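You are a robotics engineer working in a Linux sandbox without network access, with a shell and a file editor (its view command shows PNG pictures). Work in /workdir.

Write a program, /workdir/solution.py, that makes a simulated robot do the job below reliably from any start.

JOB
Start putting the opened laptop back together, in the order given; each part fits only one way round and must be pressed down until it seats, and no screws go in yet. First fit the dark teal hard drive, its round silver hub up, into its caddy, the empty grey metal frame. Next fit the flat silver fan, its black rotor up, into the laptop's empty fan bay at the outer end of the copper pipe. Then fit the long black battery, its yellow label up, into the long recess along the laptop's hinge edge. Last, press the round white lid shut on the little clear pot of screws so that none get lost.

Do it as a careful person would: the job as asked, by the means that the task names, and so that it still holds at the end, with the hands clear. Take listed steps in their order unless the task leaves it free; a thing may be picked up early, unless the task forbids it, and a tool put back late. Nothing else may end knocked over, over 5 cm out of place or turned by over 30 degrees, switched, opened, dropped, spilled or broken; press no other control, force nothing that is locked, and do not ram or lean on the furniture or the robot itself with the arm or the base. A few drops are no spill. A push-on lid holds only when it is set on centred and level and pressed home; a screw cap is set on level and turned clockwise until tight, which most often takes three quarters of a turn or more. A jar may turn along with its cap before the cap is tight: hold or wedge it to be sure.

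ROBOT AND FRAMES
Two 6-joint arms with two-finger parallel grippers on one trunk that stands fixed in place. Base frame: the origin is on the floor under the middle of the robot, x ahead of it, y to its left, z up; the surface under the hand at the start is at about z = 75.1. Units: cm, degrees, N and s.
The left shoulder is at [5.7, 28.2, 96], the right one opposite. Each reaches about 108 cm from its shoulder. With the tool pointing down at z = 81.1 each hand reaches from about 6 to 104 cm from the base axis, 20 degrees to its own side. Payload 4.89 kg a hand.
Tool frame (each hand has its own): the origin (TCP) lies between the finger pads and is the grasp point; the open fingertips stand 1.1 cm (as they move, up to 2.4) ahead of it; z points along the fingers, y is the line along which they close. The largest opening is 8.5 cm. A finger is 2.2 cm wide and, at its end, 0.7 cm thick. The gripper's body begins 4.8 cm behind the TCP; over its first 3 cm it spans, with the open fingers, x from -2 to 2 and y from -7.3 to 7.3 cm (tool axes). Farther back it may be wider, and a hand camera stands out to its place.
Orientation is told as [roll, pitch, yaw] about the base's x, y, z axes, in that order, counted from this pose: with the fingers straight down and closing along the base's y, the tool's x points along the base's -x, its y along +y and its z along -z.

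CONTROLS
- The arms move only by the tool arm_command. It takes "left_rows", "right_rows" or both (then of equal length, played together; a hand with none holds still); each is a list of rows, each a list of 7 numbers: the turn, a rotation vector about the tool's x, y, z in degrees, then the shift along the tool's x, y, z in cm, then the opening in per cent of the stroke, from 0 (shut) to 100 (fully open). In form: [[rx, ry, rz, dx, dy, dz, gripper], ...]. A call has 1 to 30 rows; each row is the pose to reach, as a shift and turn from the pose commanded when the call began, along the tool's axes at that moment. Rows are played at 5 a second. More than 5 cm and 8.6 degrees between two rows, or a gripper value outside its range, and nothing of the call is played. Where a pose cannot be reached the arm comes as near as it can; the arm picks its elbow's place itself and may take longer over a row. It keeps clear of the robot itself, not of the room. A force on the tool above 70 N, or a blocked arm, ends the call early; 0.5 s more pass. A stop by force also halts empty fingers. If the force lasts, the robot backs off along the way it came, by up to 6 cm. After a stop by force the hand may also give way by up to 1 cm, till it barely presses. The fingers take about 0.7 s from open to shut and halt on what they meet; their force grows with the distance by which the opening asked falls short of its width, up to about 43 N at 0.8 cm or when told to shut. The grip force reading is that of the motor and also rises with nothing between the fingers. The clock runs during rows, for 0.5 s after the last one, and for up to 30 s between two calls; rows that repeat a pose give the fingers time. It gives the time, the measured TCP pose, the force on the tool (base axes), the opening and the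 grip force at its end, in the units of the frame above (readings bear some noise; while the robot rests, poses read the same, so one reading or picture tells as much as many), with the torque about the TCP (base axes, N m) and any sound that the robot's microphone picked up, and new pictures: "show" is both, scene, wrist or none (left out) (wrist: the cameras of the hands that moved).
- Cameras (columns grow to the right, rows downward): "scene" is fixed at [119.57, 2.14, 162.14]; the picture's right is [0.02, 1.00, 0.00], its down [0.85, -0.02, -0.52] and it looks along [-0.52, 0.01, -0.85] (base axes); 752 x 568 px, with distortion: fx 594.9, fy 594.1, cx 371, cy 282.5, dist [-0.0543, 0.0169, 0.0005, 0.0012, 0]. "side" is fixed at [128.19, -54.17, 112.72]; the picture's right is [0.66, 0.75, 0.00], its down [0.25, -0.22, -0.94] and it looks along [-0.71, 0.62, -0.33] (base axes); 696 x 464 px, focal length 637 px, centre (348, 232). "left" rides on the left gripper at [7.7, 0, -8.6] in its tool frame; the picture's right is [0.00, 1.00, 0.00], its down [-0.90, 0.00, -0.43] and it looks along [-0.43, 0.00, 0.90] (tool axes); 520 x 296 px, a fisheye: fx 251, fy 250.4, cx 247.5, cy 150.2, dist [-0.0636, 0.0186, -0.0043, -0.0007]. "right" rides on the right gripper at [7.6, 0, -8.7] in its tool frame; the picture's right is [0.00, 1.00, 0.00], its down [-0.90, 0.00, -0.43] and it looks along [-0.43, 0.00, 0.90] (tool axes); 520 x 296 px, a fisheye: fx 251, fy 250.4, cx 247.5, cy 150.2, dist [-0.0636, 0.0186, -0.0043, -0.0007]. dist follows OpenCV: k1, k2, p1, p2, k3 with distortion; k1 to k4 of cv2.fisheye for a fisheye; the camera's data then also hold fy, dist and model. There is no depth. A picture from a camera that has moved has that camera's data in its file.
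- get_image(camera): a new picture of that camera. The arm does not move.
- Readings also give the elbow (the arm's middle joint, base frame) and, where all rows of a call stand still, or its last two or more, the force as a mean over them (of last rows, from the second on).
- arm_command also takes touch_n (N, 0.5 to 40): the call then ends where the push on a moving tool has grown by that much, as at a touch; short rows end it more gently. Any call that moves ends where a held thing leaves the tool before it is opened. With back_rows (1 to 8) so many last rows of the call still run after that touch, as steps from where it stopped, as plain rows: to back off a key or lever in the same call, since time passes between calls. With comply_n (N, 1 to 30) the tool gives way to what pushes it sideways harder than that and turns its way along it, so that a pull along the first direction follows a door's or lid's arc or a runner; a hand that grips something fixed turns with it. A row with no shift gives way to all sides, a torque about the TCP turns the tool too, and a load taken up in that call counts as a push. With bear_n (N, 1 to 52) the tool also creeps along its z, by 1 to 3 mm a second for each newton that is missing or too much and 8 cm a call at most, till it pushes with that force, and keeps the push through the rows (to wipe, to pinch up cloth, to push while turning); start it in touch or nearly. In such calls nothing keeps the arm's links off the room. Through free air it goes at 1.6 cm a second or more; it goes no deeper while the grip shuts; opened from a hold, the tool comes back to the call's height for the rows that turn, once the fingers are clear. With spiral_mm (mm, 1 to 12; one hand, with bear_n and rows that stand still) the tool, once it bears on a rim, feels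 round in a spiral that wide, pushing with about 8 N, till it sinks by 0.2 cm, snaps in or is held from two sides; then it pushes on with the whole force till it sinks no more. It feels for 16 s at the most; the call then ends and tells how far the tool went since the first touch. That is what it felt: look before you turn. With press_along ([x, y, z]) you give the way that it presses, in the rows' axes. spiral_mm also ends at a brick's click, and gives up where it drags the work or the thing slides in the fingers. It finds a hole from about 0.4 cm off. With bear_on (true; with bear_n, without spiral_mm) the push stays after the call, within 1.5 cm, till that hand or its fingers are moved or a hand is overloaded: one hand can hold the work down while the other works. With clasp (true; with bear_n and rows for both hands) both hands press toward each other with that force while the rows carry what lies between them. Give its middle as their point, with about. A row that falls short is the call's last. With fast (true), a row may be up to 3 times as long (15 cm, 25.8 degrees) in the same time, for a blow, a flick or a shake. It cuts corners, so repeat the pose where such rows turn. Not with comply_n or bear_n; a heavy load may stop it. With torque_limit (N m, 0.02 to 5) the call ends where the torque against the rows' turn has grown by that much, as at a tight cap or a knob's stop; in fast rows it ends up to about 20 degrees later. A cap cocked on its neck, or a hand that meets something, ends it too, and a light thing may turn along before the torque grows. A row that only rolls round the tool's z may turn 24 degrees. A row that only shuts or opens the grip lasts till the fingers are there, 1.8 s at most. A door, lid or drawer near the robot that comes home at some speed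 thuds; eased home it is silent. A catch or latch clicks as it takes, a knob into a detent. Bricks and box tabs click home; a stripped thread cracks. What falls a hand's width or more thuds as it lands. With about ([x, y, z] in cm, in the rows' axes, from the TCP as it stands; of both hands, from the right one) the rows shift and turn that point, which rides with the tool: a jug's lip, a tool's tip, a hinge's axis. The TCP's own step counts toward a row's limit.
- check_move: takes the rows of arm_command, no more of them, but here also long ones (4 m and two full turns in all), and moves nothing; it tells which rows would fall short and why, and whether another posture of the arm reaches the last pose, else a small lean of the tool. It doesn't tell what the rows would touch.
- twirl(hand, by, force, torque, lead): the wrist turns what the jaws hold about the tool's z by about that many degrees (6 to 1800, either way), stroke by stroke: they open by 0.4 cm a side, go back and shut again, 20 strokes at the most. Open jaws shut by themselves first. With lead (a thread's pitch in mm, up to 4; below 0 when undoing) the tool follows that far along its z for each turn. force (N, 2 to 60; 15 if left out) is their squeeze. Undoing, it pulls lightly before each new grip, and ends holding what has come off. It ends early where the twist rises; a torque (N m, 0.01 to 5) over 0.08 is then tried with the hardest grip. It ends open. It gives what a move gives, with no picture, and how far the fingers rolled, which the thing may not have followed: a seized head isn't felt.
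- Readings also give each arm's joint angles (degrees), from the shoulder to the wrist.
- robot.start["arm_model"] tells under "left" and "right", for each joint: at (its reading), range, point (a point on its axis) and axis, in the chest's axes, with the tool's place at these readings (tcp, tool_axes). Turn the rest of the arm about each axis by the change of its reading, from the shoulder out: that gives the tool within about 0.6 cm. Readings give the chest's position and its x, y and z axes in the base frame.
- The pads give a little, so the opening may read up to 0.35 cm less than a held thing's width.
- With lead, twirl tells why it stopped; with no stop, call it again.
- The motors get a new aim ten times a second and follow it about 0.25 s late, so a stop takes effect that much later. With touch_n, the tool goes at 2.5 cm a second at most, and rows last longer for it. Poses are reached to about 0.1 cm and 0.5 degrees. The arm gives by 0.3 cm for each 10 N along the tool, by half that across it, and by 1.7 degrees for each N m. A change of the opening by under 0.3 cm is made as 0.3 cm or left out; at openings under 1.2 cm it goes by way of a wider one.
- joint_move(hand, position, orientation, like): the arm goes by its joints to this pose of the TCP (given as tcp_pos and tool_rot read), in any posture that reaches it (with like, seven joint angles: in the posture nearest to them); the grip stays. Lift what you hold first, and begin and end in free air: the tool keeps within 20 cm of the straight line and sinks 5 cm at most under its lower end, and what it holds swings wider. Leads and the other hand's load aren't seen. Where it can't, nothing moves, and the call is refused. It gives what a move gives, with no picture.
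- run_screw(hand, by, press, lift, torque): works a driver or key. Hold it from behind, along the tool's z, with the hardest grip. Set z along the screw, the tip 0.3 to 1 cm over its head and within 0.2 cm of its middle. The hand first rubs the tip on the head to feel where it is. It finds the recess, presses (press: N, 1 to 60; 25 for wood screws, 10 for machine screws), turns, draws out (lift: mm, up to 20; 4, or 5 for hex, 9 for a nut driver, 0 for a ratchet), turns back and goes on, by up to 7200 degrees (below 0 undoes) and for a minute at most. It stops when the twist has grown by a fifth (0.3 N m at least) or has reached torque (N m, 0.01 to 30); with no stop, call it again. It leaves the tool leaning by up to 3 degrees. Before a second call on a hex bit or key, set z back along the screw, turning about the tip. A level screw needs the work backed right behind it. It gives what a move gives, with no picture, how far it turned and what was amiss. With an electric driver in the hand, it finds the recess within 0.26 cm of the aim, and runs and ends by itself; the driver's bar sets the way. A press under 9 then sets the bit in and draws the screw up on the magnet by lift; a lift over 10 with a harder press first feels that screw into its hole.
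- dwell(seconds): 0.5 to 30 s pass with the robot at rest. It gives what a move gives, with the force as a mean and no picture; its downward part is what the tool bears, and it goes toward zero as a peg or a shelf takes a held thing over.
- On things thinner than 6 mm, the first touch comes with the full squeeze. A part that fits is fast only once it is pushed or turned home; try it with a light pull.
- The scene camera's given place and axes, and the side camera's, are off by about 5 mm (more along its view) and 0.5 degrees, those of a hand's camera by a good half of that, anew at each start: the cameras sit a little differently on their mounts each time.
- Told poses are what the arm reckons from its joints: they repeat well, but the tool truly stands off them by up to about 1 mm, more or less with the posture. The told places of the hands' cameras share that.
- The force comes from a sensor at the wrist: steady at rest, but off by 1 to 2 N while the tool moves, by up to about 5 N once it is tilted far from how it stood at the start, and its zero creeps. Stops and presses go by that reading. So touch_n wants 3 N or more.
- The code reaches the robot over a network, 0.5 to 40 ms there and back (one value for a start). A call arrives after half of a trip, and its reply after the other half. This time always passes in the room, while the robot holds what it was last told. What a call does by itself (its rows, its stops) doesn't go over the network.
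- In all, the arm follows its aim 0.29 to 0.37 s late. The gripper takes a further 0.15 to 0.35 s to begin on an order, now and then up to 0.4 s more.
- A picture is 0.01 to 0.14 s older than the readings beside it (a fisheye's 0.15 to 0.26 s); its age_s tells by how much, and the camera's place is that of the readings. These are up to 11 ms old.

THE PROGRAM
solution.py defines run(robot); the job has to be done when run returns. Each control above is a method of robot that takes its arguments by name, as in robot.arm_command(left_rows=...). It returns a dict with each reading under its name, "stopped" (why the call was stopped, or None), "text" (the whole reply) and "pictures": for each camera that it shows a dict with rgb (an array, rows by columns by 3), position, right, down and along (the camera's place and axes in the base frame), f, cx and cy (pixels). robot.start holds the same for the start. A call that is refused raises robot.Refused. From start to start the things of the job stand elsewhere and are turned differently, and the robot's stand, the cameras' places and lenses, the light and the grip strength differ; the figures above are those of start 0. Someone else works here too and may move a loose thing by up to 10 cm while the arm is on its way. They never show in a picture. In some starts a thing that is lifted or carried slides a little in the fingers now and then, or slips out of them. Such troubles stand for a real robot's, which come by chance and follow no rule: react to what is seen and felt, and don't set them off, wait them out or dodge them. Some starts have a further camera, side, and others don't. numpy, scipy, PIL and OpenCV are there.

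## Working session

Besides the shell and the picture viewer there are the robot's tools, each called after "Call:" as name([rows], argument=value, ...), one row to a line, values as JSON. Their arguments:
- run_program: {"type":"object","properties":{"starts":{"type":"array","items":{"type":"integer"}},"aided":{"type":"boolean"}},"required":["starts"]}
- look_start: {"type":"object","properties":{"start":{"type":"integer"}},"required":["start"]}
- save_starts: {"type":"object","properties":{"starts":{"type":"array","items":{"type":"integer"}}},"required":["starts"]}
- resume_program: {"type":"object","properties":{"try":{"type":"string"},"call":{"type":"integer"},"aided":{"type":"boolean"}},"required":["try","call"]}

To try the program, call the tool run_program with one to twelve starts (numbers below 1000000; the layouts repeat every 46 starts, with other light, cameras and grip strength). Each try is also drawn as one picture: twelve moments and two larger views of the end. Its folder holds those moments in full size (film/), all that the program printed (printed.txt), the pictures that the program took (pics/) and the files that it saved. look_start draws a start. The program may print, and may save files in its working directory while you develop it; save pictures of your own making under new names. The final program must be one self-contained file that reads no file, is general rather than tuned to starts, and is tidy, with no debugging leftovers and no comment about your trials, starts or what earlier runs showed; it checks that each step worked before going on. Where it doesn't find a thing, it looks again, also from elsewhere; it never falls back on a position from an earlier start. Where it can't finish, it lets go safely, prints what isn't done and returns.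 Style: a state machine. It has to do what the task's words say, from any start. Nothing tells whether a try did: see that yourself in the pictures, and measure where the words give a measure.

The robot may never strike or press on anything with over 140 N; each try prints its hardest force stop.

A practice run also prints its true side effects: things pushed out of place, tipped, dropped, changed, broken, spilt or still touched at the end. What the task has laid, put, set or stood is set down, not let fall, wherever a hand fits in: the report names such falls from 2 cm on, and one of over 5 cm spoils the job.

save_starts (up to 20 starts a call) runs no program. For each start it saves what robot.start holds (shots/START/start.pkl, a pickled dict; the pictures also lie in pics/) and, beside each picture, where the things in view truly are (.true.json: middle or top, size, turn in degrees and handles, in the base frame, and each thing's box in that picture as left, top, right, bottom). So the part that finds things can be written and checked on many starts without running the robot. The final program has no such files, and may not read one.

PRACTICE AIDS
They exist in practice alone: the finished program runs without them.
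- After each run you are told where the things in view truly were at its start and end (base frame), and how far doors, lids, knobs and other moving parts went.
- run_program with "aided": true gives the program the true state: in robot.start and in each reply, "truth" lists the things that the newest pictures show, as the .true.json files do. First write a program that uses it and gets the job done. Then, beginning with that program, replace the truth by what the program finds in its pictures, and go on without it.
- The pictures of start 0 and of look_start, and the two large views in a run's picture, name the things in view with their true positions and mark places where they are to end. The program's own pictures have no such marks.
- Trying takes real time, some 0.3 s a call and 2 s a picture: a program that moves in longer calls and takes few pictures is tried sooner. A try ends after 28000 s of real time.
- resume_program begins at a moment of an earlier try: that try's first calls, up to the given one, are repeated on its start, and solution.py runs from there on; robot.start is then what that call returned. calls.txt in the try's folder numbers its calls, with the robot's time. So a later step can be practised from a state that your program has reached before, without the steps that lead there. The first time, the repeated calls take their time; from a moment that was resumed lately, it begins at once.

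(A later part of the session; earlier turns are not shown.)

```bash
cd /workdir && cat mk.sh && wc -l src/*.py && cat src/f_job.py
```

```text
#!/bin/bash
# usage: mk.sh final | mk.sh [extra files]  (debug build)
S="src/a_head.py src/b_draw.py src/c_models.py src/d_see.py src/e_arm.py src/f_job.py"
if [ "$1" = final ]; then cat $S > solution.py; else cat $S dev/dbg2.py "$@" > solution.py; fi; python -m py_compile solution.py
   91 src/a_head.py
   85 src/b_draw.py
   65 src/c_models.py
  283 src/d_see.py
  193 src/e_arm.py
  575 src/f_job.py
 1292 total


# ------------------------------------------------------------------ the steps

@dataclass(frozen=True)
class Hold:
    """Where the fingertips take a part, in its frame."""
    spot: tuple
    width: float
    yaw: float = 0.0        # a hold that is turned does not fit into the holder
    offset: float = 0.0     # the open fingers come down so far off centre, and rake the part over as they shut


@dataclass(eq=False)
class Step:
    words: str
    part: Drawing
    holder: Drawing
    seat: Pose              # the seated part, in the holder's frame
    entry: tuple            # the shift from the seat at which the part goes in most freely
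    nudge: tuple            # the size of a correction along and across the fingers
    landing: float          # the height over the table that the fingertips pass when the part has entered
    carry: float            # the height of its underside over the table on the way
    holds: tuple            # the first is the best; the others serve where a finger finds no room
    squeeze: float          # how far under its width the fingers are told to shut
    release: float          # the opening that lets it go inside the holder
    span: float             # the opening at which both fingertips stand on its top
    slack: tuple            # how far off its seat, along and across, it can still be rubbed and pressed home
    force: float            # the hardest push that it gets


STEPS = (
    Step("fit the hard drive into its caddy", DRIVE, CADDY, Pose.flat(-0.55, 0.01, 0.06),
         entry=(0.13, 0.0), nudge=(0.12, 0.07), landing=0.9, carry=2.2,
         holds=tuple(Hold((x, 0.0, 0.3), 7.0) for x in (0.0, -2.0, 2.0)),
         squeeze=1.0, release=7.7, span=3.5, slack=(3.0, 0.6), force=20.0),
    Step("fit the fan into its bay", FAN, LAPTOP, Pose.flat(11.24, 5.78, 1.05, 180.0),
         entry=(0.05, 0.07), nudge=(0.1, 0.1), landing=1.5, carry=2.9,
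         holds=(Hold((-0.8, 0.55, 0.12), 7.24), Hold((-2.2, 0.55, 0.12), 7.24, offset=-0.35),
                Hold((-0.07, 0.25, 0.12), 6.85, yaw=90.0), Hold((-0.8, 0.55, 0.12), 7.24, offset=0.35)),
         squeeze=0.7, release=7.8, span=4.4, slack=(0.5, 0.5), force=16.0),
    Step("fit the battery into its recess", BATTERY, LAPTOP, Pose.flat(-0.63, 10.65, 1.12),
         entry=(0.05, -0.03), nudge=(0.15, 0.1), landing=2.3, carry=2.9,
         holds=tuple(Hold((x, 0.0, 0.08), 3.28) for x in (0.0, -3.2, 3.0, 6.0)),
         squeeze=0.55, release=3.75, span=0.5, slack=(1.5, 0.6), force=33.0),
    Step("press the lid shut on the pot of screws", LID, POT, Pose.flat(0.0, 0.0, 1.5),
         entry=(0.0, 0.0), nudge=(0.13, 0.1), landing=1.98, carry=2.8,
         holds=(Hold((0.0, 0.0, 0.1), 3.7),),
         squeeze=1.0, release=5.0, span=1.2, slack=(0.3, 0.3), force=48.0))

# How the lid leans on the pot when it has slid off the rim.
LEANING = Pose([1.7, 0.0, 1.24], turn([0.0, 43.0, 0.0]))

# Where a part that has met an edge is lowered next: nudges along and across the fingers, and a turn.
NUDGES = ((0, 0, 0), (1, 0, 0), (-1, 0, 0), (0, 1, 0), (0, -1, 0), (1, 1, 0.5), (1, -1, -0.5),
          (-1, 1, -0.5), (-1, -1, 0.5), (2, 0, 0), (-2, 0, 0), (0, 2, 0), (0, -2, 0))


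@dataclass
class Grip:
    """A way to take a part: a hand, a hold, the hand's yaw on that hold and its lean."""
    hand: Hand
    hold: Hold
    yaw: float
    lean: float

    @cached_property
    def grasp(self):
        """The hand's pose in the part's frame."""
        hold = self.hold
        return tips_at(hold.spot, hold.yaw + self.yaw, self.lean, hold.width).moved([0.0, hold.offset, 0.0])

    @property
    def footing(self):
        """What tells where the fingers come down."""
        return self.hold, self.yaw % 180

    def spare(self, part):
        return self.hand.spare((part @ self.grasp).raised(2.0))

    def room(self, part, floorplan):
        """How much bare table there is round the open fingers."""
        hold = self.hold
        fingers = [(x, side * (hold.width / 2 + y), 0) for x, y, side in product((-1.1, 0, 1.1), (0.8, 1.4), (-1, 1))]
        return floorplan.clearance((part @ Pose.flat(*hold.spot, hold.yaw + self.yaw))(fingers))


class Slipped(Exception):
    """The part has left the fingers."""


# ------------------------------------------------------------------ the state machine

class Job:
    """Each state is a method that gives the next state."""
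    LIMITS = {"find": 60, "slide": 12, "pick": 30, "carry": 30, "lower": 50}

    def __init__(self, robot):
        self.robot, self.ear = robot, Ear()
        self.hands = [Hand(robot, side, self.ear) for side in ("left", "right")]
        self.hand = self.hands[0]
        self.todo, self.finished, self.reviews = list(STEPS), [], 0
        self.poses, self.views = {}, {}
        self.tries, self.failures = Counter(), Counter()
        self.grip = self.held = self.home = self.aside = self.sliding = None

    @property
    def step(self):
        return self.todo[0]

    def run(self):
        state = self.survey
        try:
            while state is not None:
                self.tries[state.__name__] += 1
                if self.tries[state.__name__] > self.LIMITS.get(state.__name__, np.inf):
                    raise Stuck(f"too many tries to {state.__name__} the {self.step.part.name}")
                try:
                    state = state()
                except Slipped:
                    state = self.let_go
        except (Stuck, self.robot.Refused) as trouble:
            print("Stopped:", trouble)
            if self.held is not None:
                self.hand.feel_down(self.hand.pose.raised(TABLE_Z - 0.3 - self.poses[self.step.part].p[2]))
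                self.let_go()
        with suppress(Stuck):
            self.hand.park()
        for step in self.todo:
            print("Not done:", step.words)

    # -------------------------------------------------------------- states

    def survey(self):
        view = next(self.overviews())
        for drawing in (LAPTOP, DRIVE, CADDY, FAN, BATTERY, LID, POT):
            for _, pose in search(drawing, view, TABLE_AREA, TABLE_Z, 1):
                self.poses[drawing] = pose
        self.locate(LAPTOP)
        return self.find

    def find(self):
        """Look closely at the part and at its holder."""
        step = self.step
        self.views = {}
        self.locate(step.part)
        part, view = self.poses[step.part], self.views[step.part]
        view.screens = [(step.part, part)]
        if self.ear.snapped and abs(part.p[2] - TABLE_Z - step.seat.p[2]) < 0.5 and (
                step.holder is POT or apart(self.under(), self.poses[step.holder]) > 1.0):
            self.poses[step.holder] = self.under()
        covered = step.holder is not CADDY and step.holder in self.poses and apart(part, self.seated()) < 2.0
        if not (covered and (step.holder is POT or self.confirm(step.holder, view))):
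            self.locate(step.holder)
        return self.judge

    def judge(self):
        """Tell from where the part lies whether it is seated, wants pressing or has to be picked up."""
        step = self.step
        miss = self.seated().inverse() @ self.poses[step.part]
        off = np.abs(miss.p) + [0, slant(miss.yaw / 2) * 2 * step.part.high[0], 0]
        if all(off < 0.45) and (self.ear.snapped or (step in self.finished and self.tries["press"])):
            self.finished.append(self.todo.pop(0))
            return self.next_step
        if self.ear.loosened:
            return self.next_step
        self.ear.snapped = False
        presses = 6 if step.part is DRIVE else 2
        if all(off < (*step.slack, 1.0)) and self.tries["press"] < presses:
            return self.press
        return self.plan

    def plan(self):
        """Choose a grip that serves from the table to the seat, or the move that leads to one."""
        step, part, seated = self.step, self.poses[self.step.part], self.seated()
        floorplan = Floorplan(self.views.values(), self.poses, step.part)
        fitting = [grip for grip in self.grips() if grip.spare(seated) > 0]
        taking = [grip for grip in self.grips(self.failures["pick"] > 0) if grip.spare(part) > 0]
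        roomy = [grip for grip in taking if part.p[2] > TABLE_Z or grip.room(part, floorplan) > 0]
        if not fitting or not taking or (not roomy and self.tries["slide"] < 2):
            drawing = step.part if fitting else step.holder
            shift = self.shortest_slide(drawing)
            if shift is not None:
                self.sliding = drawing, shift
                return self.slide
            if not fitting or not taking:
                raise Stuck(f"the {drawing.name} cannot be brought into reach")
        if self.failures["pick"] >= max(2, len(step.holds)):
            # It is hemmed in: on the holder it goes toward its seat, beside the holder away from it.
            way = np.degrees(np.arctan2(*(seated.p - part.p)[1::-1])) + 180 * (part.p[2] <= TABLE_Z)
            self.sliding = step.part, 1.5 * along(way + (0, 70, -70, 140, -140)[self.tries["slide"] % 5])
            return self.slide

        def cost(grip):
            grasp = part @ grip.grasp
            crowding = sum(max(0.0, 1.0 - grip.room(pose, floorplan)) for pose in (part, seated))
            strain = sum(max(0.0, 2.0 - grip.spare(pose)) for pose in (part, seated) if grip.spare(pose) > 0)
            return (abs(grip.lean) / 5 + strain + (grip.hand is not self.hand) + abs(grip.hand.posture(grasp)[2]) / 200
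                    + (3 * crowding + 30 * grasp.R[2, 0]) * step.part.round     # the camera stays on the high side
                    + 5 * step.holds.index(grip.hold) + 30 * self.failures[grip.footing])

        taking = sorted(roomy or taking, key=cost)
        taking = [grip for grip in taking if grip.hold is taking[0].hold]
        direct = [grip for grip in taking if grip.spare(seated) > 0 and not grip.hold.yaw]
        self.grip, self.aside = (direct[0], None) if direct else self.relay(taking, fitting)
        return self.pick

    def slide(self):
        """Draw a thing over the cloth with the fingertips, into reach or clear of its neighbours."""
        drawing, shift = self.sliding
        pose = self.poses[drawing]
        self.failures.clear()
        if drawing is CADDY:        # the fingers stand inside the frame and push on a rail
            spot, opening, yaws, travel = pose.p, 4.0, (90, -90), shift * (1 + 2.4 / np.linalg.norm(shift))
        else:
            spot, opening, yaws, travel = pose([0, 0, drawing.top]), self.step.span, (0, 90, 180, -90), shift
            if drawing is BATTERY:
                opening, yaws = 8.0, (90, -90)
        hand, start = self.fingertip_pose(spot, opening, [pose.yaw + yaw for yaw in yaws], travel)
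        self.use(hand)
        hand.order = opening
        hand.fly(start.raised(1.5))
        if self.confirm(drawing, hand.look(), may_hide=True) and hand.feel_down(start.raised(-0.5)):
            hand.move(hand.aim.raised(0.25 if drawing is CADDY else -0.25), step=0.1)
            hand.move(hand.aim.moved(travel), step=0.3, rest=1, touch_n=15)
            self.poses[drawing] = pose.moved(shift)
        hand.rise(2.5)
        return self.find

    def pick(self):
        step, grip, hold, hand = self.step, self.grip, self.grip.hold, self.grip.hand
        self.use(hand)
        hand.order = min(hold.width + 1.1, STROKE - 0.35)
        hand.fly(self.poses[step.part] @ grip.grasp.raised(2.0))
        if not self.confirm(step.part, hand.look()):
            return self.find

        # The open fingers feel for the ground beside the part; they reach lower as they shut.
        part = self.poses[step.part]
        hand.steer(part @ grip.grasp.raised(0.8))
        touched = hand.feel_down(part @ grip.grasp.raised(tip_reach(hand.opening) - tip_reach(hold.width) - 0.5))
        ground = hand.tips_over(part) if touched else 0.0
        if ground < (0.55 if hold.offset else 0.4):
            hand.settle(part @ grip.grasp.raised(min(ground, max(0.15, ground - hold.spot[2]))))
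            if not (self.confirm(step.part, hand.look())
                    and apart(self.poses[step.part] @ grip.grasp, part @ grip.grasp) < 0.4):
                hand.rise(2.0)
                return self.find
            hand.open_to(hold.width - step.squeeze)
        if abs(hand.opening - hold.width) > 0.3:
            self.failures.update(("pick", grip.footing))
            return self.let_go

        self.failures = Counter(lower=self.failures["lower"])
        self.home = self.home or part.levelled().at_height(TABLE_Z)
        raked = Pose.flat(0.0, hold.offset, np.clip(ground, -0.15, 0.15))
        self.held = hand.pose.inverse() @ self.poses[step.part] @ raked
        self.look_at_held()
        if apart(self.poses[step.part], self.seated()) < 0.4 and hand.tug() > 5.5:
            self.ear.snapped = self.ear.loosened = True     # it is fast, so the last pop was another part's
            return self.let_go
        self.haul(self.poses[step.part].levelled().at_height(max(TABLE_Z + step.carry, part.p[2] + 1.0)), step=1.0)
        self.tries["press"] = 0
        return self.carry if self.aside is None else self.put_aside

    def carry(self):
        """Bring the part near its seat and measure both.

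        A small holder shows behind the part when that is held a little past it. The laptop's
        seats are come to from its middle, away from the table's edge.
        """
        self.look_at_held()
        hover = self.entry().at_height(TABLE_Z + self.step.carry)
        way = along((hover @ self.held.inverse()).yaw)
        if self.step.holder is LAPTOP:
            way = (self.poses[LAPTOP].p - hover.p) * [1, 1, 0] / apart(self.poses[LAPTOP], hover)
        peeks = [hover.moved(way * distance) for distance in (5.0, 3.5, 2.0, 1.0, 0.0)]
        peeks = [peek for peek in peeks if self.hand.spare(peek @ self.held.inverse()) > -0.4]
        if peeks:
            self.haul(peeks[0])
            if self.confirm(self.step.holder, self.look_at_held(), KNOWN):
                return self.lower
        return self.put_aside

    def lower(self):
        step, hand = self.step, self.hand
        self.haul(self.entry().at_height(TABLE_Z + step.carry), step=0.6)
        if not self.confirm(step.holder, self.look_at_held(), KNOWN, may_hide=True):
            return self.carry
        misses = self.failures["lower"]
        x, y, yaw = NUDGES[misses % len(NUDGES)]
        goal = self.entry() @ self.held.inverse()
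        goal = Pose(goal.p + turn(UP * goal.yaw) @ [x * step.nudge[0], y * step.nudge[1], 0], turn(UP * yaw) @ goal.R)
        if step.holder is CADDY:
            goal = self.square_caddy(goal)
        else:
            hand.settle(goal.at_height(hand.pose.p[2] - 0.3))
        touched = hand.feel_down(goal.raised(-0.35), stage=0.35)
        self.check_hold()
        if touched and hand.tips_over(Pose.flat(0, 0, TABLE_Z)) < step.landing + 0.015 * misses:
            if step.holder is not CADDY:        # the fingers land on its rails before the drive is down
                hand.push(step.force)
            return self.let_go
        self.failures["lower"] += 1
        self.haul((hand.pose @ self.held).at_height(TABLE_Z + step.carry), step=0.5)
        return self.lower if touched and self.failures["lower"] % len(NUDGES) else self.put_aside

    def put_aside(self):
        """Set the part down at the chosen place, or else where it came from."""
        place = self.aside or self.home
        if place is None:
            raise Stuck(f"there is no place to set the {self.step.part.name} down")
        self.haul(place.raised(self.step.carry))
        if self.hand.feel_down((place @ self.held.inverse()).raised(-0.6)):
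            self.hand.push(4.0)
        return self.let_go

    def let_go(self):
        if self.held is not None:
            self.poses[self.step.part] = self.hand.pose @ self.held
        self.held = None
        self.hand.open_to(self.step.release)
        self.hand.rise(2.5)
        return self.find

    def press(self):
        """Set the fingertips on the part, rub it toward its seat and press it home."""
        step, part, seated = self.step, self.poses[self.step.part], self.seated()
        travel = (seated.p - part.p) * [1, 1, 0] * (apart(part, seated) > 0.12 and step.part is not LID)
        hand, start = self.fingertip_pose(part([0, 0, step.part.top]), step.span,
                                          [part.yaw + yaw for yaw in (0, 90, 180, -90)], travel)
        self.use(hand)
        hand.order = step.span
        hand.fly(start.raised(1.5))
        if self.confirm(step.part, hand.look(), may_hide=True) and hand.feel_down(start.raised(-0.6)):
            if travel.any() and not self.ear.snapped:
                hand.move(hand.aim.raised(-0.2), step=0.1)
                hand.move(hand.aim.moved(1.3 * travel), step=0.1, rest=1)
            hand.push(step.force)
        hand.rise(2.5)
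        return self.find

    def next_step(self):
        """Go on, or go over the finished steps again if one of their parts was heard to come out."""
        if self.ear.loosened and self.reviews < 3:
            self.todo, self.reviews = list(STEPS), self.reviews + 1
        self.tries.clear()
        self.failures.clear()
        self.home, self.ear.snapped, self.ear.loosened = None, False, False
        return self.find if self.todo else None

    # -------------------------------------------------------------- finding things

    def overviews(self):
        """Wide pictures of the table: from the scene camera with the arms out of its way, then from a hand."""
        for hand in self.hands:
            if hand is self.hand or hand.mount is None:
                hand.park()
        reply = self.robot.get_image(camera="scene")
        self.ear.listen(reply)
        yield View(reply["pictures"]["scene"])
        for spot in ((78, 16), (52, 14), (56, -14), (80, -14)):
            pose = self.hand.viewpoint(np.r_[spot, TABLE_Z], 30.0)
            if pose is not None:
                yield self.hand.look_from(pose)

    def guesses(self, drawing):
        if drawing in self.poses:
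            yield self.poses[drawing]
        for _ in range(2):
            for view in self.overviews():
                found = search(drawing, view, TABLE_AREA, TABLE_Z)
                yield from (pose for likeness, pose in found if likeness > 0.75 * found[0][0])

    def locate(self, drawing):
        examine = self.examine_laptop if drawing is LAPTOP else self.examine
        if not any(examine(drawing, guess) for guess in self.guesses(drawing)):
            raise Stuck(f"the {drawing.name} is nowhere to be seen")

    def examine(self, drawing, guess):
        """Look at a guessed place from close by; tells whether the thing was found there."""
        step = self.step
        for _ in range(3):
            hands = [hand for hand in (self.hand, *self.hands) if hand.viewpoint(guess.p)]
            if not hands:
                break
            self.use(hands[0])
            view = self.hand.look_from(self.hand.viewpoint(guess.p))
            guesses = [guess]
            if drawing is step.holder:
                view.screens = [(step.part, self.poses[step.part])]
            if drawing is CADDY:        # with the drive lying in it, too little shows for a search
                guesses += [self.under() @ Pose.flat(x, 0.0) for x in (0.0, 1.2, -1.2, 2.4, -2.4)]
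            by_pot = drawing is LID and POT in self.poses and apart(guess, self.poses[POT]) < 20.0
            if by_pot:
                guesses += [self.poses[POT] @ Pose.flat(0.0, 0.0, 0.0, yaw) @ LEANING for yaw in range(0, 360, 20)]
            sighting = recognise(drawing, view, guesses, loose=drawing is step.part)
            if sighting is None or (drawing is LID and not by_pot and sighting.pose.p[2] > TABLE_Z + 0.4):
                break           # a wider disc on the table looks like a lid that lies higher
            if apart(sighting.pose, guess) < 3.0:
                self.poses[drawing], self.views[drawing] = sighting.pose, view
                return True
            guess = sighting.pose
        return False

    def examine_laptop(self, drawing, guess):
        """The same from three sides, which also tells how the hand's camera sits on its mount."""
        spots = (((4, 0, 0), -85), ((8, 2, 0), 0), ((0, 3, 0), 85))
        poses = [self.hand.viewpoint(guess(spot), 17.0, swing) for spot, swing in spots]
        if not all(poses):
            return False
        views = [self.hand.look_from(pose) for pose in poses]
        area = [(centre - 4.0, centre + 4.0) for centre in guess.p[:2]]
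        guesses = [guess] + [pose for view in views for _, pose in search(drawing, view, area, TABLE_Z, 1)]
        mount = np.zeros(6) if self.hand.mount is None else self.hand.mount
        for pose in guesses:
            sighting = fit_drawing(drawing, pose, views, reaches=(20, 14, 8, 5, 3, 2, 2), mount=mount)
            if sighting.fit > 0.6:
                self.poses[drawing], self.hand.mount = sighting.pose, sighting.mount
                return True
        return False

    def confirm(self, drawing, view, play=LYING, may_hide=False):
        """Measure a thing anew near its known pose; tells whether it is still there."""
        sighting = fit_drawing(drawing, self.poses[drawing], [view], play, (8, 4, 2, 2))
        if sighting.fit > GOOD_FIT:
            self.poses[drawing] = sighting.pose
        return sighting.fit > GOOD_FIT or (may_hide and sighting.shown * len(drawing.points) < 20)

    # -------------------------------------------------------------- planning

    def seated(self):
        """Where the part belongs. A round part keeps the yaw that it has."""
        seated = self.poses[self.step.holder] @ self.step.seat
        return Pose.flat(*seated.p, self.poses[self.step.part].yaw) if self.step.part.round else seated

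    def under(self):
        """Where the holder would be if the part were seated in it."""
        return (self.poses[self.step.part] @ self.step.seat.inverse()).levelled().at_height(TABLE_Z)

    def entry(self):
        return self.seated() @ Pose.flat(*self.step.entry)

    def grips(self, any_hold=False):
        yaws, leans = ((range(0, 360, 20), (0,)) if self.step.part.round else
                       ((0, 180), (0, 5, -5, 10, -10, 15, -15) if self.step.part is DRIVE else (0,)))
        holds = self.step.holds if any_hold else self.step.holds[:1]
        return [Grip(*choice) for choice in product(self.hands, holds, yaws, leans)]

    def relay(self, taking, fitting):
        """A grip, and a bare place to which it brings the part, from where another grip can go on."""
        drawing, part = self.step.part, self.poses[self.step.part]
        middle = self.hand.viewpoint((part.p + self.seated().p) / 2 * [0.9, 1, 1], 32.0)
        views = list(self.views.values()) + ([self.hand.look_from(middle)] if middle else [])
        floorplan = Floorplan(views, self.poses, drawing)
        places = [Pose.flat(*part.p[:2] + (x, y), TABLE_Z, part.yaw + yaw)
                  for x, y, yaw in product(range(-20, 21, 2), range(-34, 35, 2), (0, 25, -25, 50, -50, 90, -90))]

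        def cost(place):
            return (apart(place, part) / 15 + abs(wrap(place.yaw - part.yaw)) / 100
                    - min(3.5, floorplan.clearance(place(np.r_[drawing.rim, drawing.rim / 2]))))

        for place in sorted(places, key=cost):
            for grip in taking:
                if grip.spare(place) > 1.0:
                    if any(other.spare(place) > 1.5 and other.room(place, floorplan) > 0.5 for other in fitting):
                        return grip, place
                    break
        raise Stuck(f"there is no place to hand the {drawing.name} on")

    def shortest_slide(self, drawing):
        """The least shift of the part or its holder after which a grip has reach and room, or None."""
        step, pose, grips = self.step, self.poses[drawing], self.grips()
        floorplan = Floorplan(self.views.values(), self.poses, drawing)
        wanted = min(0.5, floorplan.clearance(pose(drawing.rim)) - 0.1)
        angles = (90, -90) if drawing is CADDY else range(0, 360, 20)

        def merit(shift):
            moved = pose.moved(shift)
            if floorplan.clearance(moved(drawing.rim)) < wanted:
                return -np.inf
            if drawing is step.holder:
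                return max(grip.spare(moved @ step.seat) for grip in grips)
            return max(min(grip.spare(moved) - 1.0, grip.room(moved, floorplan) - 0.3) for grip in grips)

        for distance in np.arange(1.5, 12.1, 0.5) if drawing is not LAPTOP else ():
            shift = max((along(pose.yaw + angle) * distance for angle in angles), key=merit)
            if merit(shift) > 0.4:
                return shift
        return None

    def fingertip_pose(self, spot, opening, yaws, travel):
        """The most upright way for a hand to set its fingertips on a spot and move them by travel."""
        for lean in (0, 8, 15, 22, 30):
            poses = [tips_at(spot, yaw, lean, opening) for yaw in yaws]
            for hand in (self.hand, *self.hands):
                usable = [pose for pose in poses if min(hand.spare(pose.raised(2.0)), hand.spare(pose.moved(travel))) > 1.0]
                if usable:
                    return hand, min(usable, key=lambda pose: abs(hand.posture(pose)[2]))
        raise Stuck(f"the {self.step.part.name} or its place is out of reach")

    # -------------------------------------------------------------- handling

    def use(self, hand):
        """Change hands; a camera that is used for the first time is checked against the laptop."""
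        if hand is not self.hand:
            self.hand.park()
            self.hand = hand
            if hand.mount is None:
                self.locate(LAPTOP)

    def check_hold(self):
        self.poses[self.step.part] = self.hand.pose @ self.held
        if self.hand.opening < self.grip.hold.width - 0.35:
            raise Slipped

    def haul(self, place, step=2.5):
        """Carry the held part to a pose, a short stretch at a time."""
        goal = place @ self.held.inverse()
        for _ in range(3):
            poses = self.hand.path(goal, step)
            poses += poses[-1:] * 3
            for first in range(0, len(poses), 8):
                stopped = self.hand.play(poses[first:first + 8])
                if stopped:
                    self.hand.play([self.hand.aim] * 3)
                self.check_hold()
                if stopped:
                    break
            else:
                return

    def square_caddy(self, goal):
        """Dip one edge of the drive between the rails and push the light caddy square with it.

        Gives the hand's goal for the caddy's new place.
        """
        hand, entry = self.hand, goal @ self.held

        def dipped(side, angle, shift):
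            edge = Pose.flat(0.0, side * self.grip.hold.width / 2)
            dip = Pose([0.0, side * shift, 0.0], turn([-side * angle, 0.0, 0.0]))
            return entry @ edge @ dip @ (self.held @ edge).inverse()

        side = max((1, -1), key=lambda side: hand.spare(dipped(side, 4.0, 0.0)))
        start = dipped(side, 4.0, -0.25)
        hand.settle(start.raised(1.5))
        unloaded = hand.force[2]
        hand.feel_down(start.raised(-0.35), stage=0.35)
        height = hand.pose.p[2] - start.p[2] + 0.1 + 0.04 * np.clip(hand.force[2] - unloaded, 0.0, 3.0)
        hand.settle(start.raised(height))       # a fingertip that still touched a rail would drag the caddy
        hand.steer(dipped(side, 4.0, 0.3).raised(height), 0.1, rest=1)
        hand.steer(dipped(side, 0.0, 0.45).raised(height), 0.15, rest=1)
        self.poses[CADDY] = self.poses[CADDY] @ Pose.flat(0.0, side * 0.4)
        return dipped(side, 0.0, 0.42)

    def look_at_held(self):
        """Measure how the part sits in the fingers; gives the view, in which it hides what lies under it."""
        part, view = self.step.part, self.hand.look()
        self.check_hold()
        sighting = fit_drawing(part, self.poses[part], [view], HELD)
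        play = HELD if part.round else SLID         # an arc alone does not tell how far away it is
        slid = max((fit_drawing(part, self.hand.pose @ Pose.flat(x, 0) @ self.held, [view], play, (16, 10, 6, 3, 2))
                    for x in (0.0, -1.0, 1.0)), key=lambda other: other.fit)
        if slid.fit > sighting.fit + 0.08:
            sighting = slid
        if sighting.fit > GOOD_FIT:
            self.poses[part] = sighting.pose
        self.held = self.hand.pose.inverse() @ self.poses[part]
        view.screens = [(part, self.poses[part])]
        return view


def run(robot):
    Job(robot).run()
```

```bash
cd /workdir && cat src/a_head.py src/e_arm.py
```

```text
"""Put the hard drive, the fan and the battery back in place and shut the pot of screws.

Every thing is known by a small drawing of its top side. A drawing is searched for in a
picture, then fitted to the picture's edges, which gives the thing's pose. A state machine
takes each part through the same states: find, pick, carry, set down, inspect and press.
Units are cm, degrees and N; poses are in the robot's base frame.
"""
import re
from collections import Counter
from contextlib import suppress
from dataclasses import dataclass
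from functools import cached_property
from itertools import product

import cv2
import numpy as np
from scipy.ndimage import gaussian_filter1d
from scipy.spatial.transform import Rotation

UP = np.array([0.0, 0.0, 1.0])
FLIP = np.diag([-1.0, 1.0, -1.0])
TABLE_Z = 75.1
TABLE_AREA = ((31.0, 108.0), (-35.0, 40.0))


# ------------------------------------------------------------------ geometry

def wrap(angle):
    return (angle + 180.0) % 360.0 - 180.0


def turn(vector):
    return Rotation.from_rotvec(vector, degrees=True).as_matrix()


def along(angle):
    return np.array([np.cos(np.radians(angle)), np.sin(np.radians(angle)), 0.0])


class Pose:
    """A place p and the axes R (as columns) of a frame."""

    def __init__(self, p, R):
        self.p, self.R = np.array(p, float), np.array(R, float)

    @staticmethod
    def flat(x, y, z=0.0, yaw=0.0):
        return Pose([x, y, z], turn(UP * yaw))

    def __matmul__(self, other):
        return Pose(self.p + self.R @ other.p, self.R @ other.R)

    def __call__(self, points):
        return np.asarray(points, float) @ self.R.T + self.p

    def inverse(self):
        return Pose(-self.R.T @ self.p, self.R.T)

    def moved(self, shift):
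        return Pose(self.p + shift, self.R)

    def raised(self, height):
        return self.moved(UP * height)

    def at_height(self, z):
        return self.raised(z - self.p[2])

    def nudged(self, step):
        """The pose shifted by step[:3] and turned by step[3:], both along its own axes."""
        return self @ Pose(step[:3], turn(step[3:]))

    @property
    def yaw(self):
        return float(np.degrees(np.arctan2(self.R[1, 0] - self.R[0, 1], self.R[0, 0] + self.R[1, 1])))

    @property
    def tilt(self):
        return float(np.degrees(np.arccos(min(1.0, abs(self.R[2, 2])))))

    def levelled(self):
        return Pose.flat(*self.p, self.yaw)


def slant(angle):
    return float(np.sin(np.radians(abs(angle))))


def apart(a, b):
    """The level distance between two poses."""
    return float(np.linalg.norm((a.p - b.p)[:2]))



# ------------------------------------------------------------------ the hands

STROKE = 8.5
CAMERA_PLACE = np.array([-7.65, 0.0, 8.65])
TRAVEL_Z = TABLE_Z + 7.0
TOUCH = 3.5
OUT_OF_REACH = "out of reach"


def hand_pose(place, yaw, lean=0.0):
    """A hand that looks along yaw; with a lean above zero its fingers point that way too."""
    return Pose(place, turn(UP * yaw) @ turn([0.0, -lean, 0.0]))


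def tips_at(spot, yaw, lean, opening):
    """The hand's pose with its fingertips either side of a spot, their lowest edge at its height."""
    pose = hand_pose(spot, yaw, lean)
    return pose.raised(1.1 * slant(lean)).moved(pose.R[:, 2] * tip_reach(opening))


class Stuck(Exception):
    """The job cannot be finished."""


class Ear:
    """Follows the sounds: a part snaps as it seats, and pops as it comes out again."""

    def __init__(self):
        self.snapped = False        # the part in hand has seated
        self.loosened = False       # a part of an earlier step has come out

    def listen(self, reply):
        for line in re.findall(r"^heard.*", reply["text"], re.MULTILINE):
            for sound in re.findall(r"snap|click|pop", line):
                self.loosened |= sound == "pop" and not self.snapped
                self.snapped = sound != "pop"


class Hand:
    """An arm with its gripper and camera.

    Its poses are those of the tool frame stood upright: z runs up the fingers to the wrist,
    y is the line along which they close, and the camera looks along x.
    """

    def __init__(self, robot, side, ear):
        self.robot, self.side, self.ear = robot, side, ear
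        self.sign = 1 if side == "left" else -1
        self.base = np.array([6.0, 42.0 * self.sign, 96.0])
        self.mount = None
        self.read(robot.start)
        self.aim, self.order = self.pose, self.opening

    def read(self, reply):
        angles = Rotation.from_euler("xyz", reply[self.side + "_tool_rot"], degrees=True)
        self.pose = Pose(reply[self.side + "_tcp_pos"], angles.as_matrix())
        self.force = np.array(reply[self.side + "_wrist_force"], float)
        self.opening = reply[self.side + "_grip_width"]

    def tips_over(self, frame):
        """The height of the fingertips' lowest edge in a frame."""
        pose = frame.inverse() @ self.pose
        return pose([0, 0, -tip_reach(self.opening)])[2] - 1.1 * abs(pose.R[2, 0])

    def posture(self, pose):
        """The arm's heading, how far it has to stretch and the angle of its last joint."""
        wrist = pose.p + 24.2 * pose.R[:, 2] - self.base
        offset = np.arcsin(min(1.0, 13.4 / np.hypot(*wrist[:2])))
        heading = np.degrees(np.arctan2(wrist[1], wrist[0]) + self.sign * offset)
        across = along(heading + 90)
        link = np.cross(across, pose.R[:, 2])
        link /= np.linalg.norm(link)
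        joint = wrist - 10.0 * link
        roll = np.degrees(np.arctan2(np.cross(link, pose.R[:, 0]) @ pose.R[:, 2], link @ pose.R[:, 0]))
        return heading, float(np.linalg.norm(joint - across * (joint @ across))), float(roll)

    def spare(self, pose):
        """How much reach is left at a pose; below zero the arm cannot get there."""
        _, stretch, roll = self.posture(pose)
        return min(stretch - 20.0, 80.6 - stretch, (171.0 - abs(roll)) / 4)

    def viewpoint(self, spot, height=16.0, swing=0.0):
        """The most upright pose in reach from which the camera looks at a spot on the table, or None."""
        yaw = self.posture(hand_pose(spot, 0.0))[0] + swing
        for lean in (0.0, 10.0, 20.0, 30.0):
            eye = np.r_[spot[:2], TABLE_Z + height] - along(yaw) * height * np.tan(np.radians(lean + 16))
            pose = hand_pose(eye, yaw, lean) @ Pose.flat(*-CAMERA_PLACE)
            if self.spare(pose) > 1.0:
                return pose
        return None

    def path(self, goal, step):
        """Poses from the present aim to the goal; the wrist turns the way that its range allows."""
        ends = []
        for pose in (self.aim, goal):
            heading = self.posture(pose)[0]
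            lean = Rotation.from_matrix(pose.R @ turn(UP * -pose.yaw)).as_rotvec(degrees=True)
            ends.append(np.r_[pose.p, heading + wrap(pose.yaw - heading), lean])
        change = ends[1] - ends[0]
        count = int(np.ceil(max(1, np.linalg.norm(change[:3]) / step, np.linalg.norm(change[3:]) / min(8, 3 * step))))
        ways = (ends[0] + change * k / count for k in range(1, count + 1))
        return [Pose(way[:3], turn(way[4:]) @ turn(UP * way[3])) for way in ways]

    def play(self, poses, **options):
        """Go through the poses; gives why the arm stopped early, or None."""
        for first in range(0, len(poses), 20):
            batch = poses[first:first + 20]
            steps = [self.aim.inverse() @ pose for pose in batch]
            rows = [np.r_[FLIP @ Rotation.from_matrix(step.R).as_rotvec(degrees=True), FLIP @ step.p,
                          np.clip(100 * self.order / STROKE, 0, 100)].tolist() for step in steps]
            reply = self.robot.arm_command(**{self.side + "_rows": rows}, **options)
            self.read(reply)
            self.ear.listen(reply)
            self.aim = batch[-1]
            astray = np.linalg.norm(self.pose.p - self.aim.p) > 1.0 + 0.06 * np.linalg.norm(self.force)
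            short = OUT_OF_REACH in reply["text"] or (astray and not reply["stopped"])
            if short or reply["stopped"]:
                self.aim = self.pose
                return OUT_OF_REACH if short else reply["stopped"]
        return None

    def move(self, goal, step=3.0, rest=0, **options):
        poses = self.path(goal, step)
        return self.play(poses + poses[-1:] * rest, **options)

    def fly(self, goal):
        """Take the empty hand up, across and down to a pose, and let it come to rest."""
        self.rise(TRAVEL_Z - self.aim.p[2], step=3.0)
        for pose, step, rest in ((goal.at_height(max(TRAVEL_Z, goal.p[2])), 3.0, 0), (goal, 2.0, 2)):
            for _ in range(4):
                if self.move(pose, step, rest) != OUT_OF_REACH:
                    break
            if np.linalg.norm(self.pose.p - pose.p) > 1.5:
                raise Stuck(f"the {self.side} arm cannot get where it has to")

    def steer(self, goal, step=1.0, **options):
        """A short move through free air that allows for how far the arm stands off its aim."""
        return self.move(goal @ self.pose.inverse() @ self.aim, step, **options)

    def settle(self, goal):
        for _ in range(3):
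            self.steer(goal, rest=2)
            miss = goal.inverse() @ self.pose
            if np.linalg.norm(miss.p) < 0.05 and abs(miss.yaw) < 0.2:
                break

    def feel_down(self, goal, stage=3.0):
        """Sink straight to a pose, in stages of that depth; tells whether something was touched."""
        depth = self.pose.p[2] - goal.p[2]
        heights = np.linspace(depth, 0.0, max(1, int(np.ceil(depth / stage))) + 1)[1:]
        return any(self.steer(goal.raised(height), 0.12, touch_n=TOUCH) for height in heights)

    def push(self, force):
        """Bear down on what is touched until it snaps or the force is reached, then ease off."""
        unloaded, top = self.force[2], self.pose.p[2]
        while self.force[2] - unloaded < force and top - self.aim.p[2] < 3.0:
            home = self.ear.snapped
            if self.move(self.aim.raised(-0.2), step=0.1) or home:
                break
        self.move(self.aim.at_height(max(self.aim.p[2], self.pose.p[2] - 0.15)), step=0.3, rest=1)

    def tug(self):
        """Pull lightly at what is held and come back; gives the force that this took."""
        unloaded = self.force[2]
        self.move(self.aim.raised(0.3), step=0.1, rest=2)
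        pull = unloaded - self.force[2]
        self.move(self.aim.raised(-0.3), step=0.1, rest=1)
        return pull

    def rise(self, height, step=1.0):
        goal = self.aim.raised(height)
        if height > 0.3 and self.move(goal, step):
            self.move(goal, step)

    def open_to(self, width):
        self.order = float(np.clip(width, 0.0, STROKE))
        self.play([self.aim] * 6)

    def park(self):
        self.order = STROKE
        self.fly(hand_pose([42.0, 50.0 * self.sign, 100.0], 0.0))

    def look(self):
        reply = self.robot.get_image(camera=self.side)
        self.ear.listen(reply)
        return View(reply["pictures"][self.side], self.mount, self.pose @ Pose([0, 0, 0], FLIP), self.opening)

    def look_from(self, pose):
        self.order = STROKE
        self.fly(pose)
        return self.look()
```

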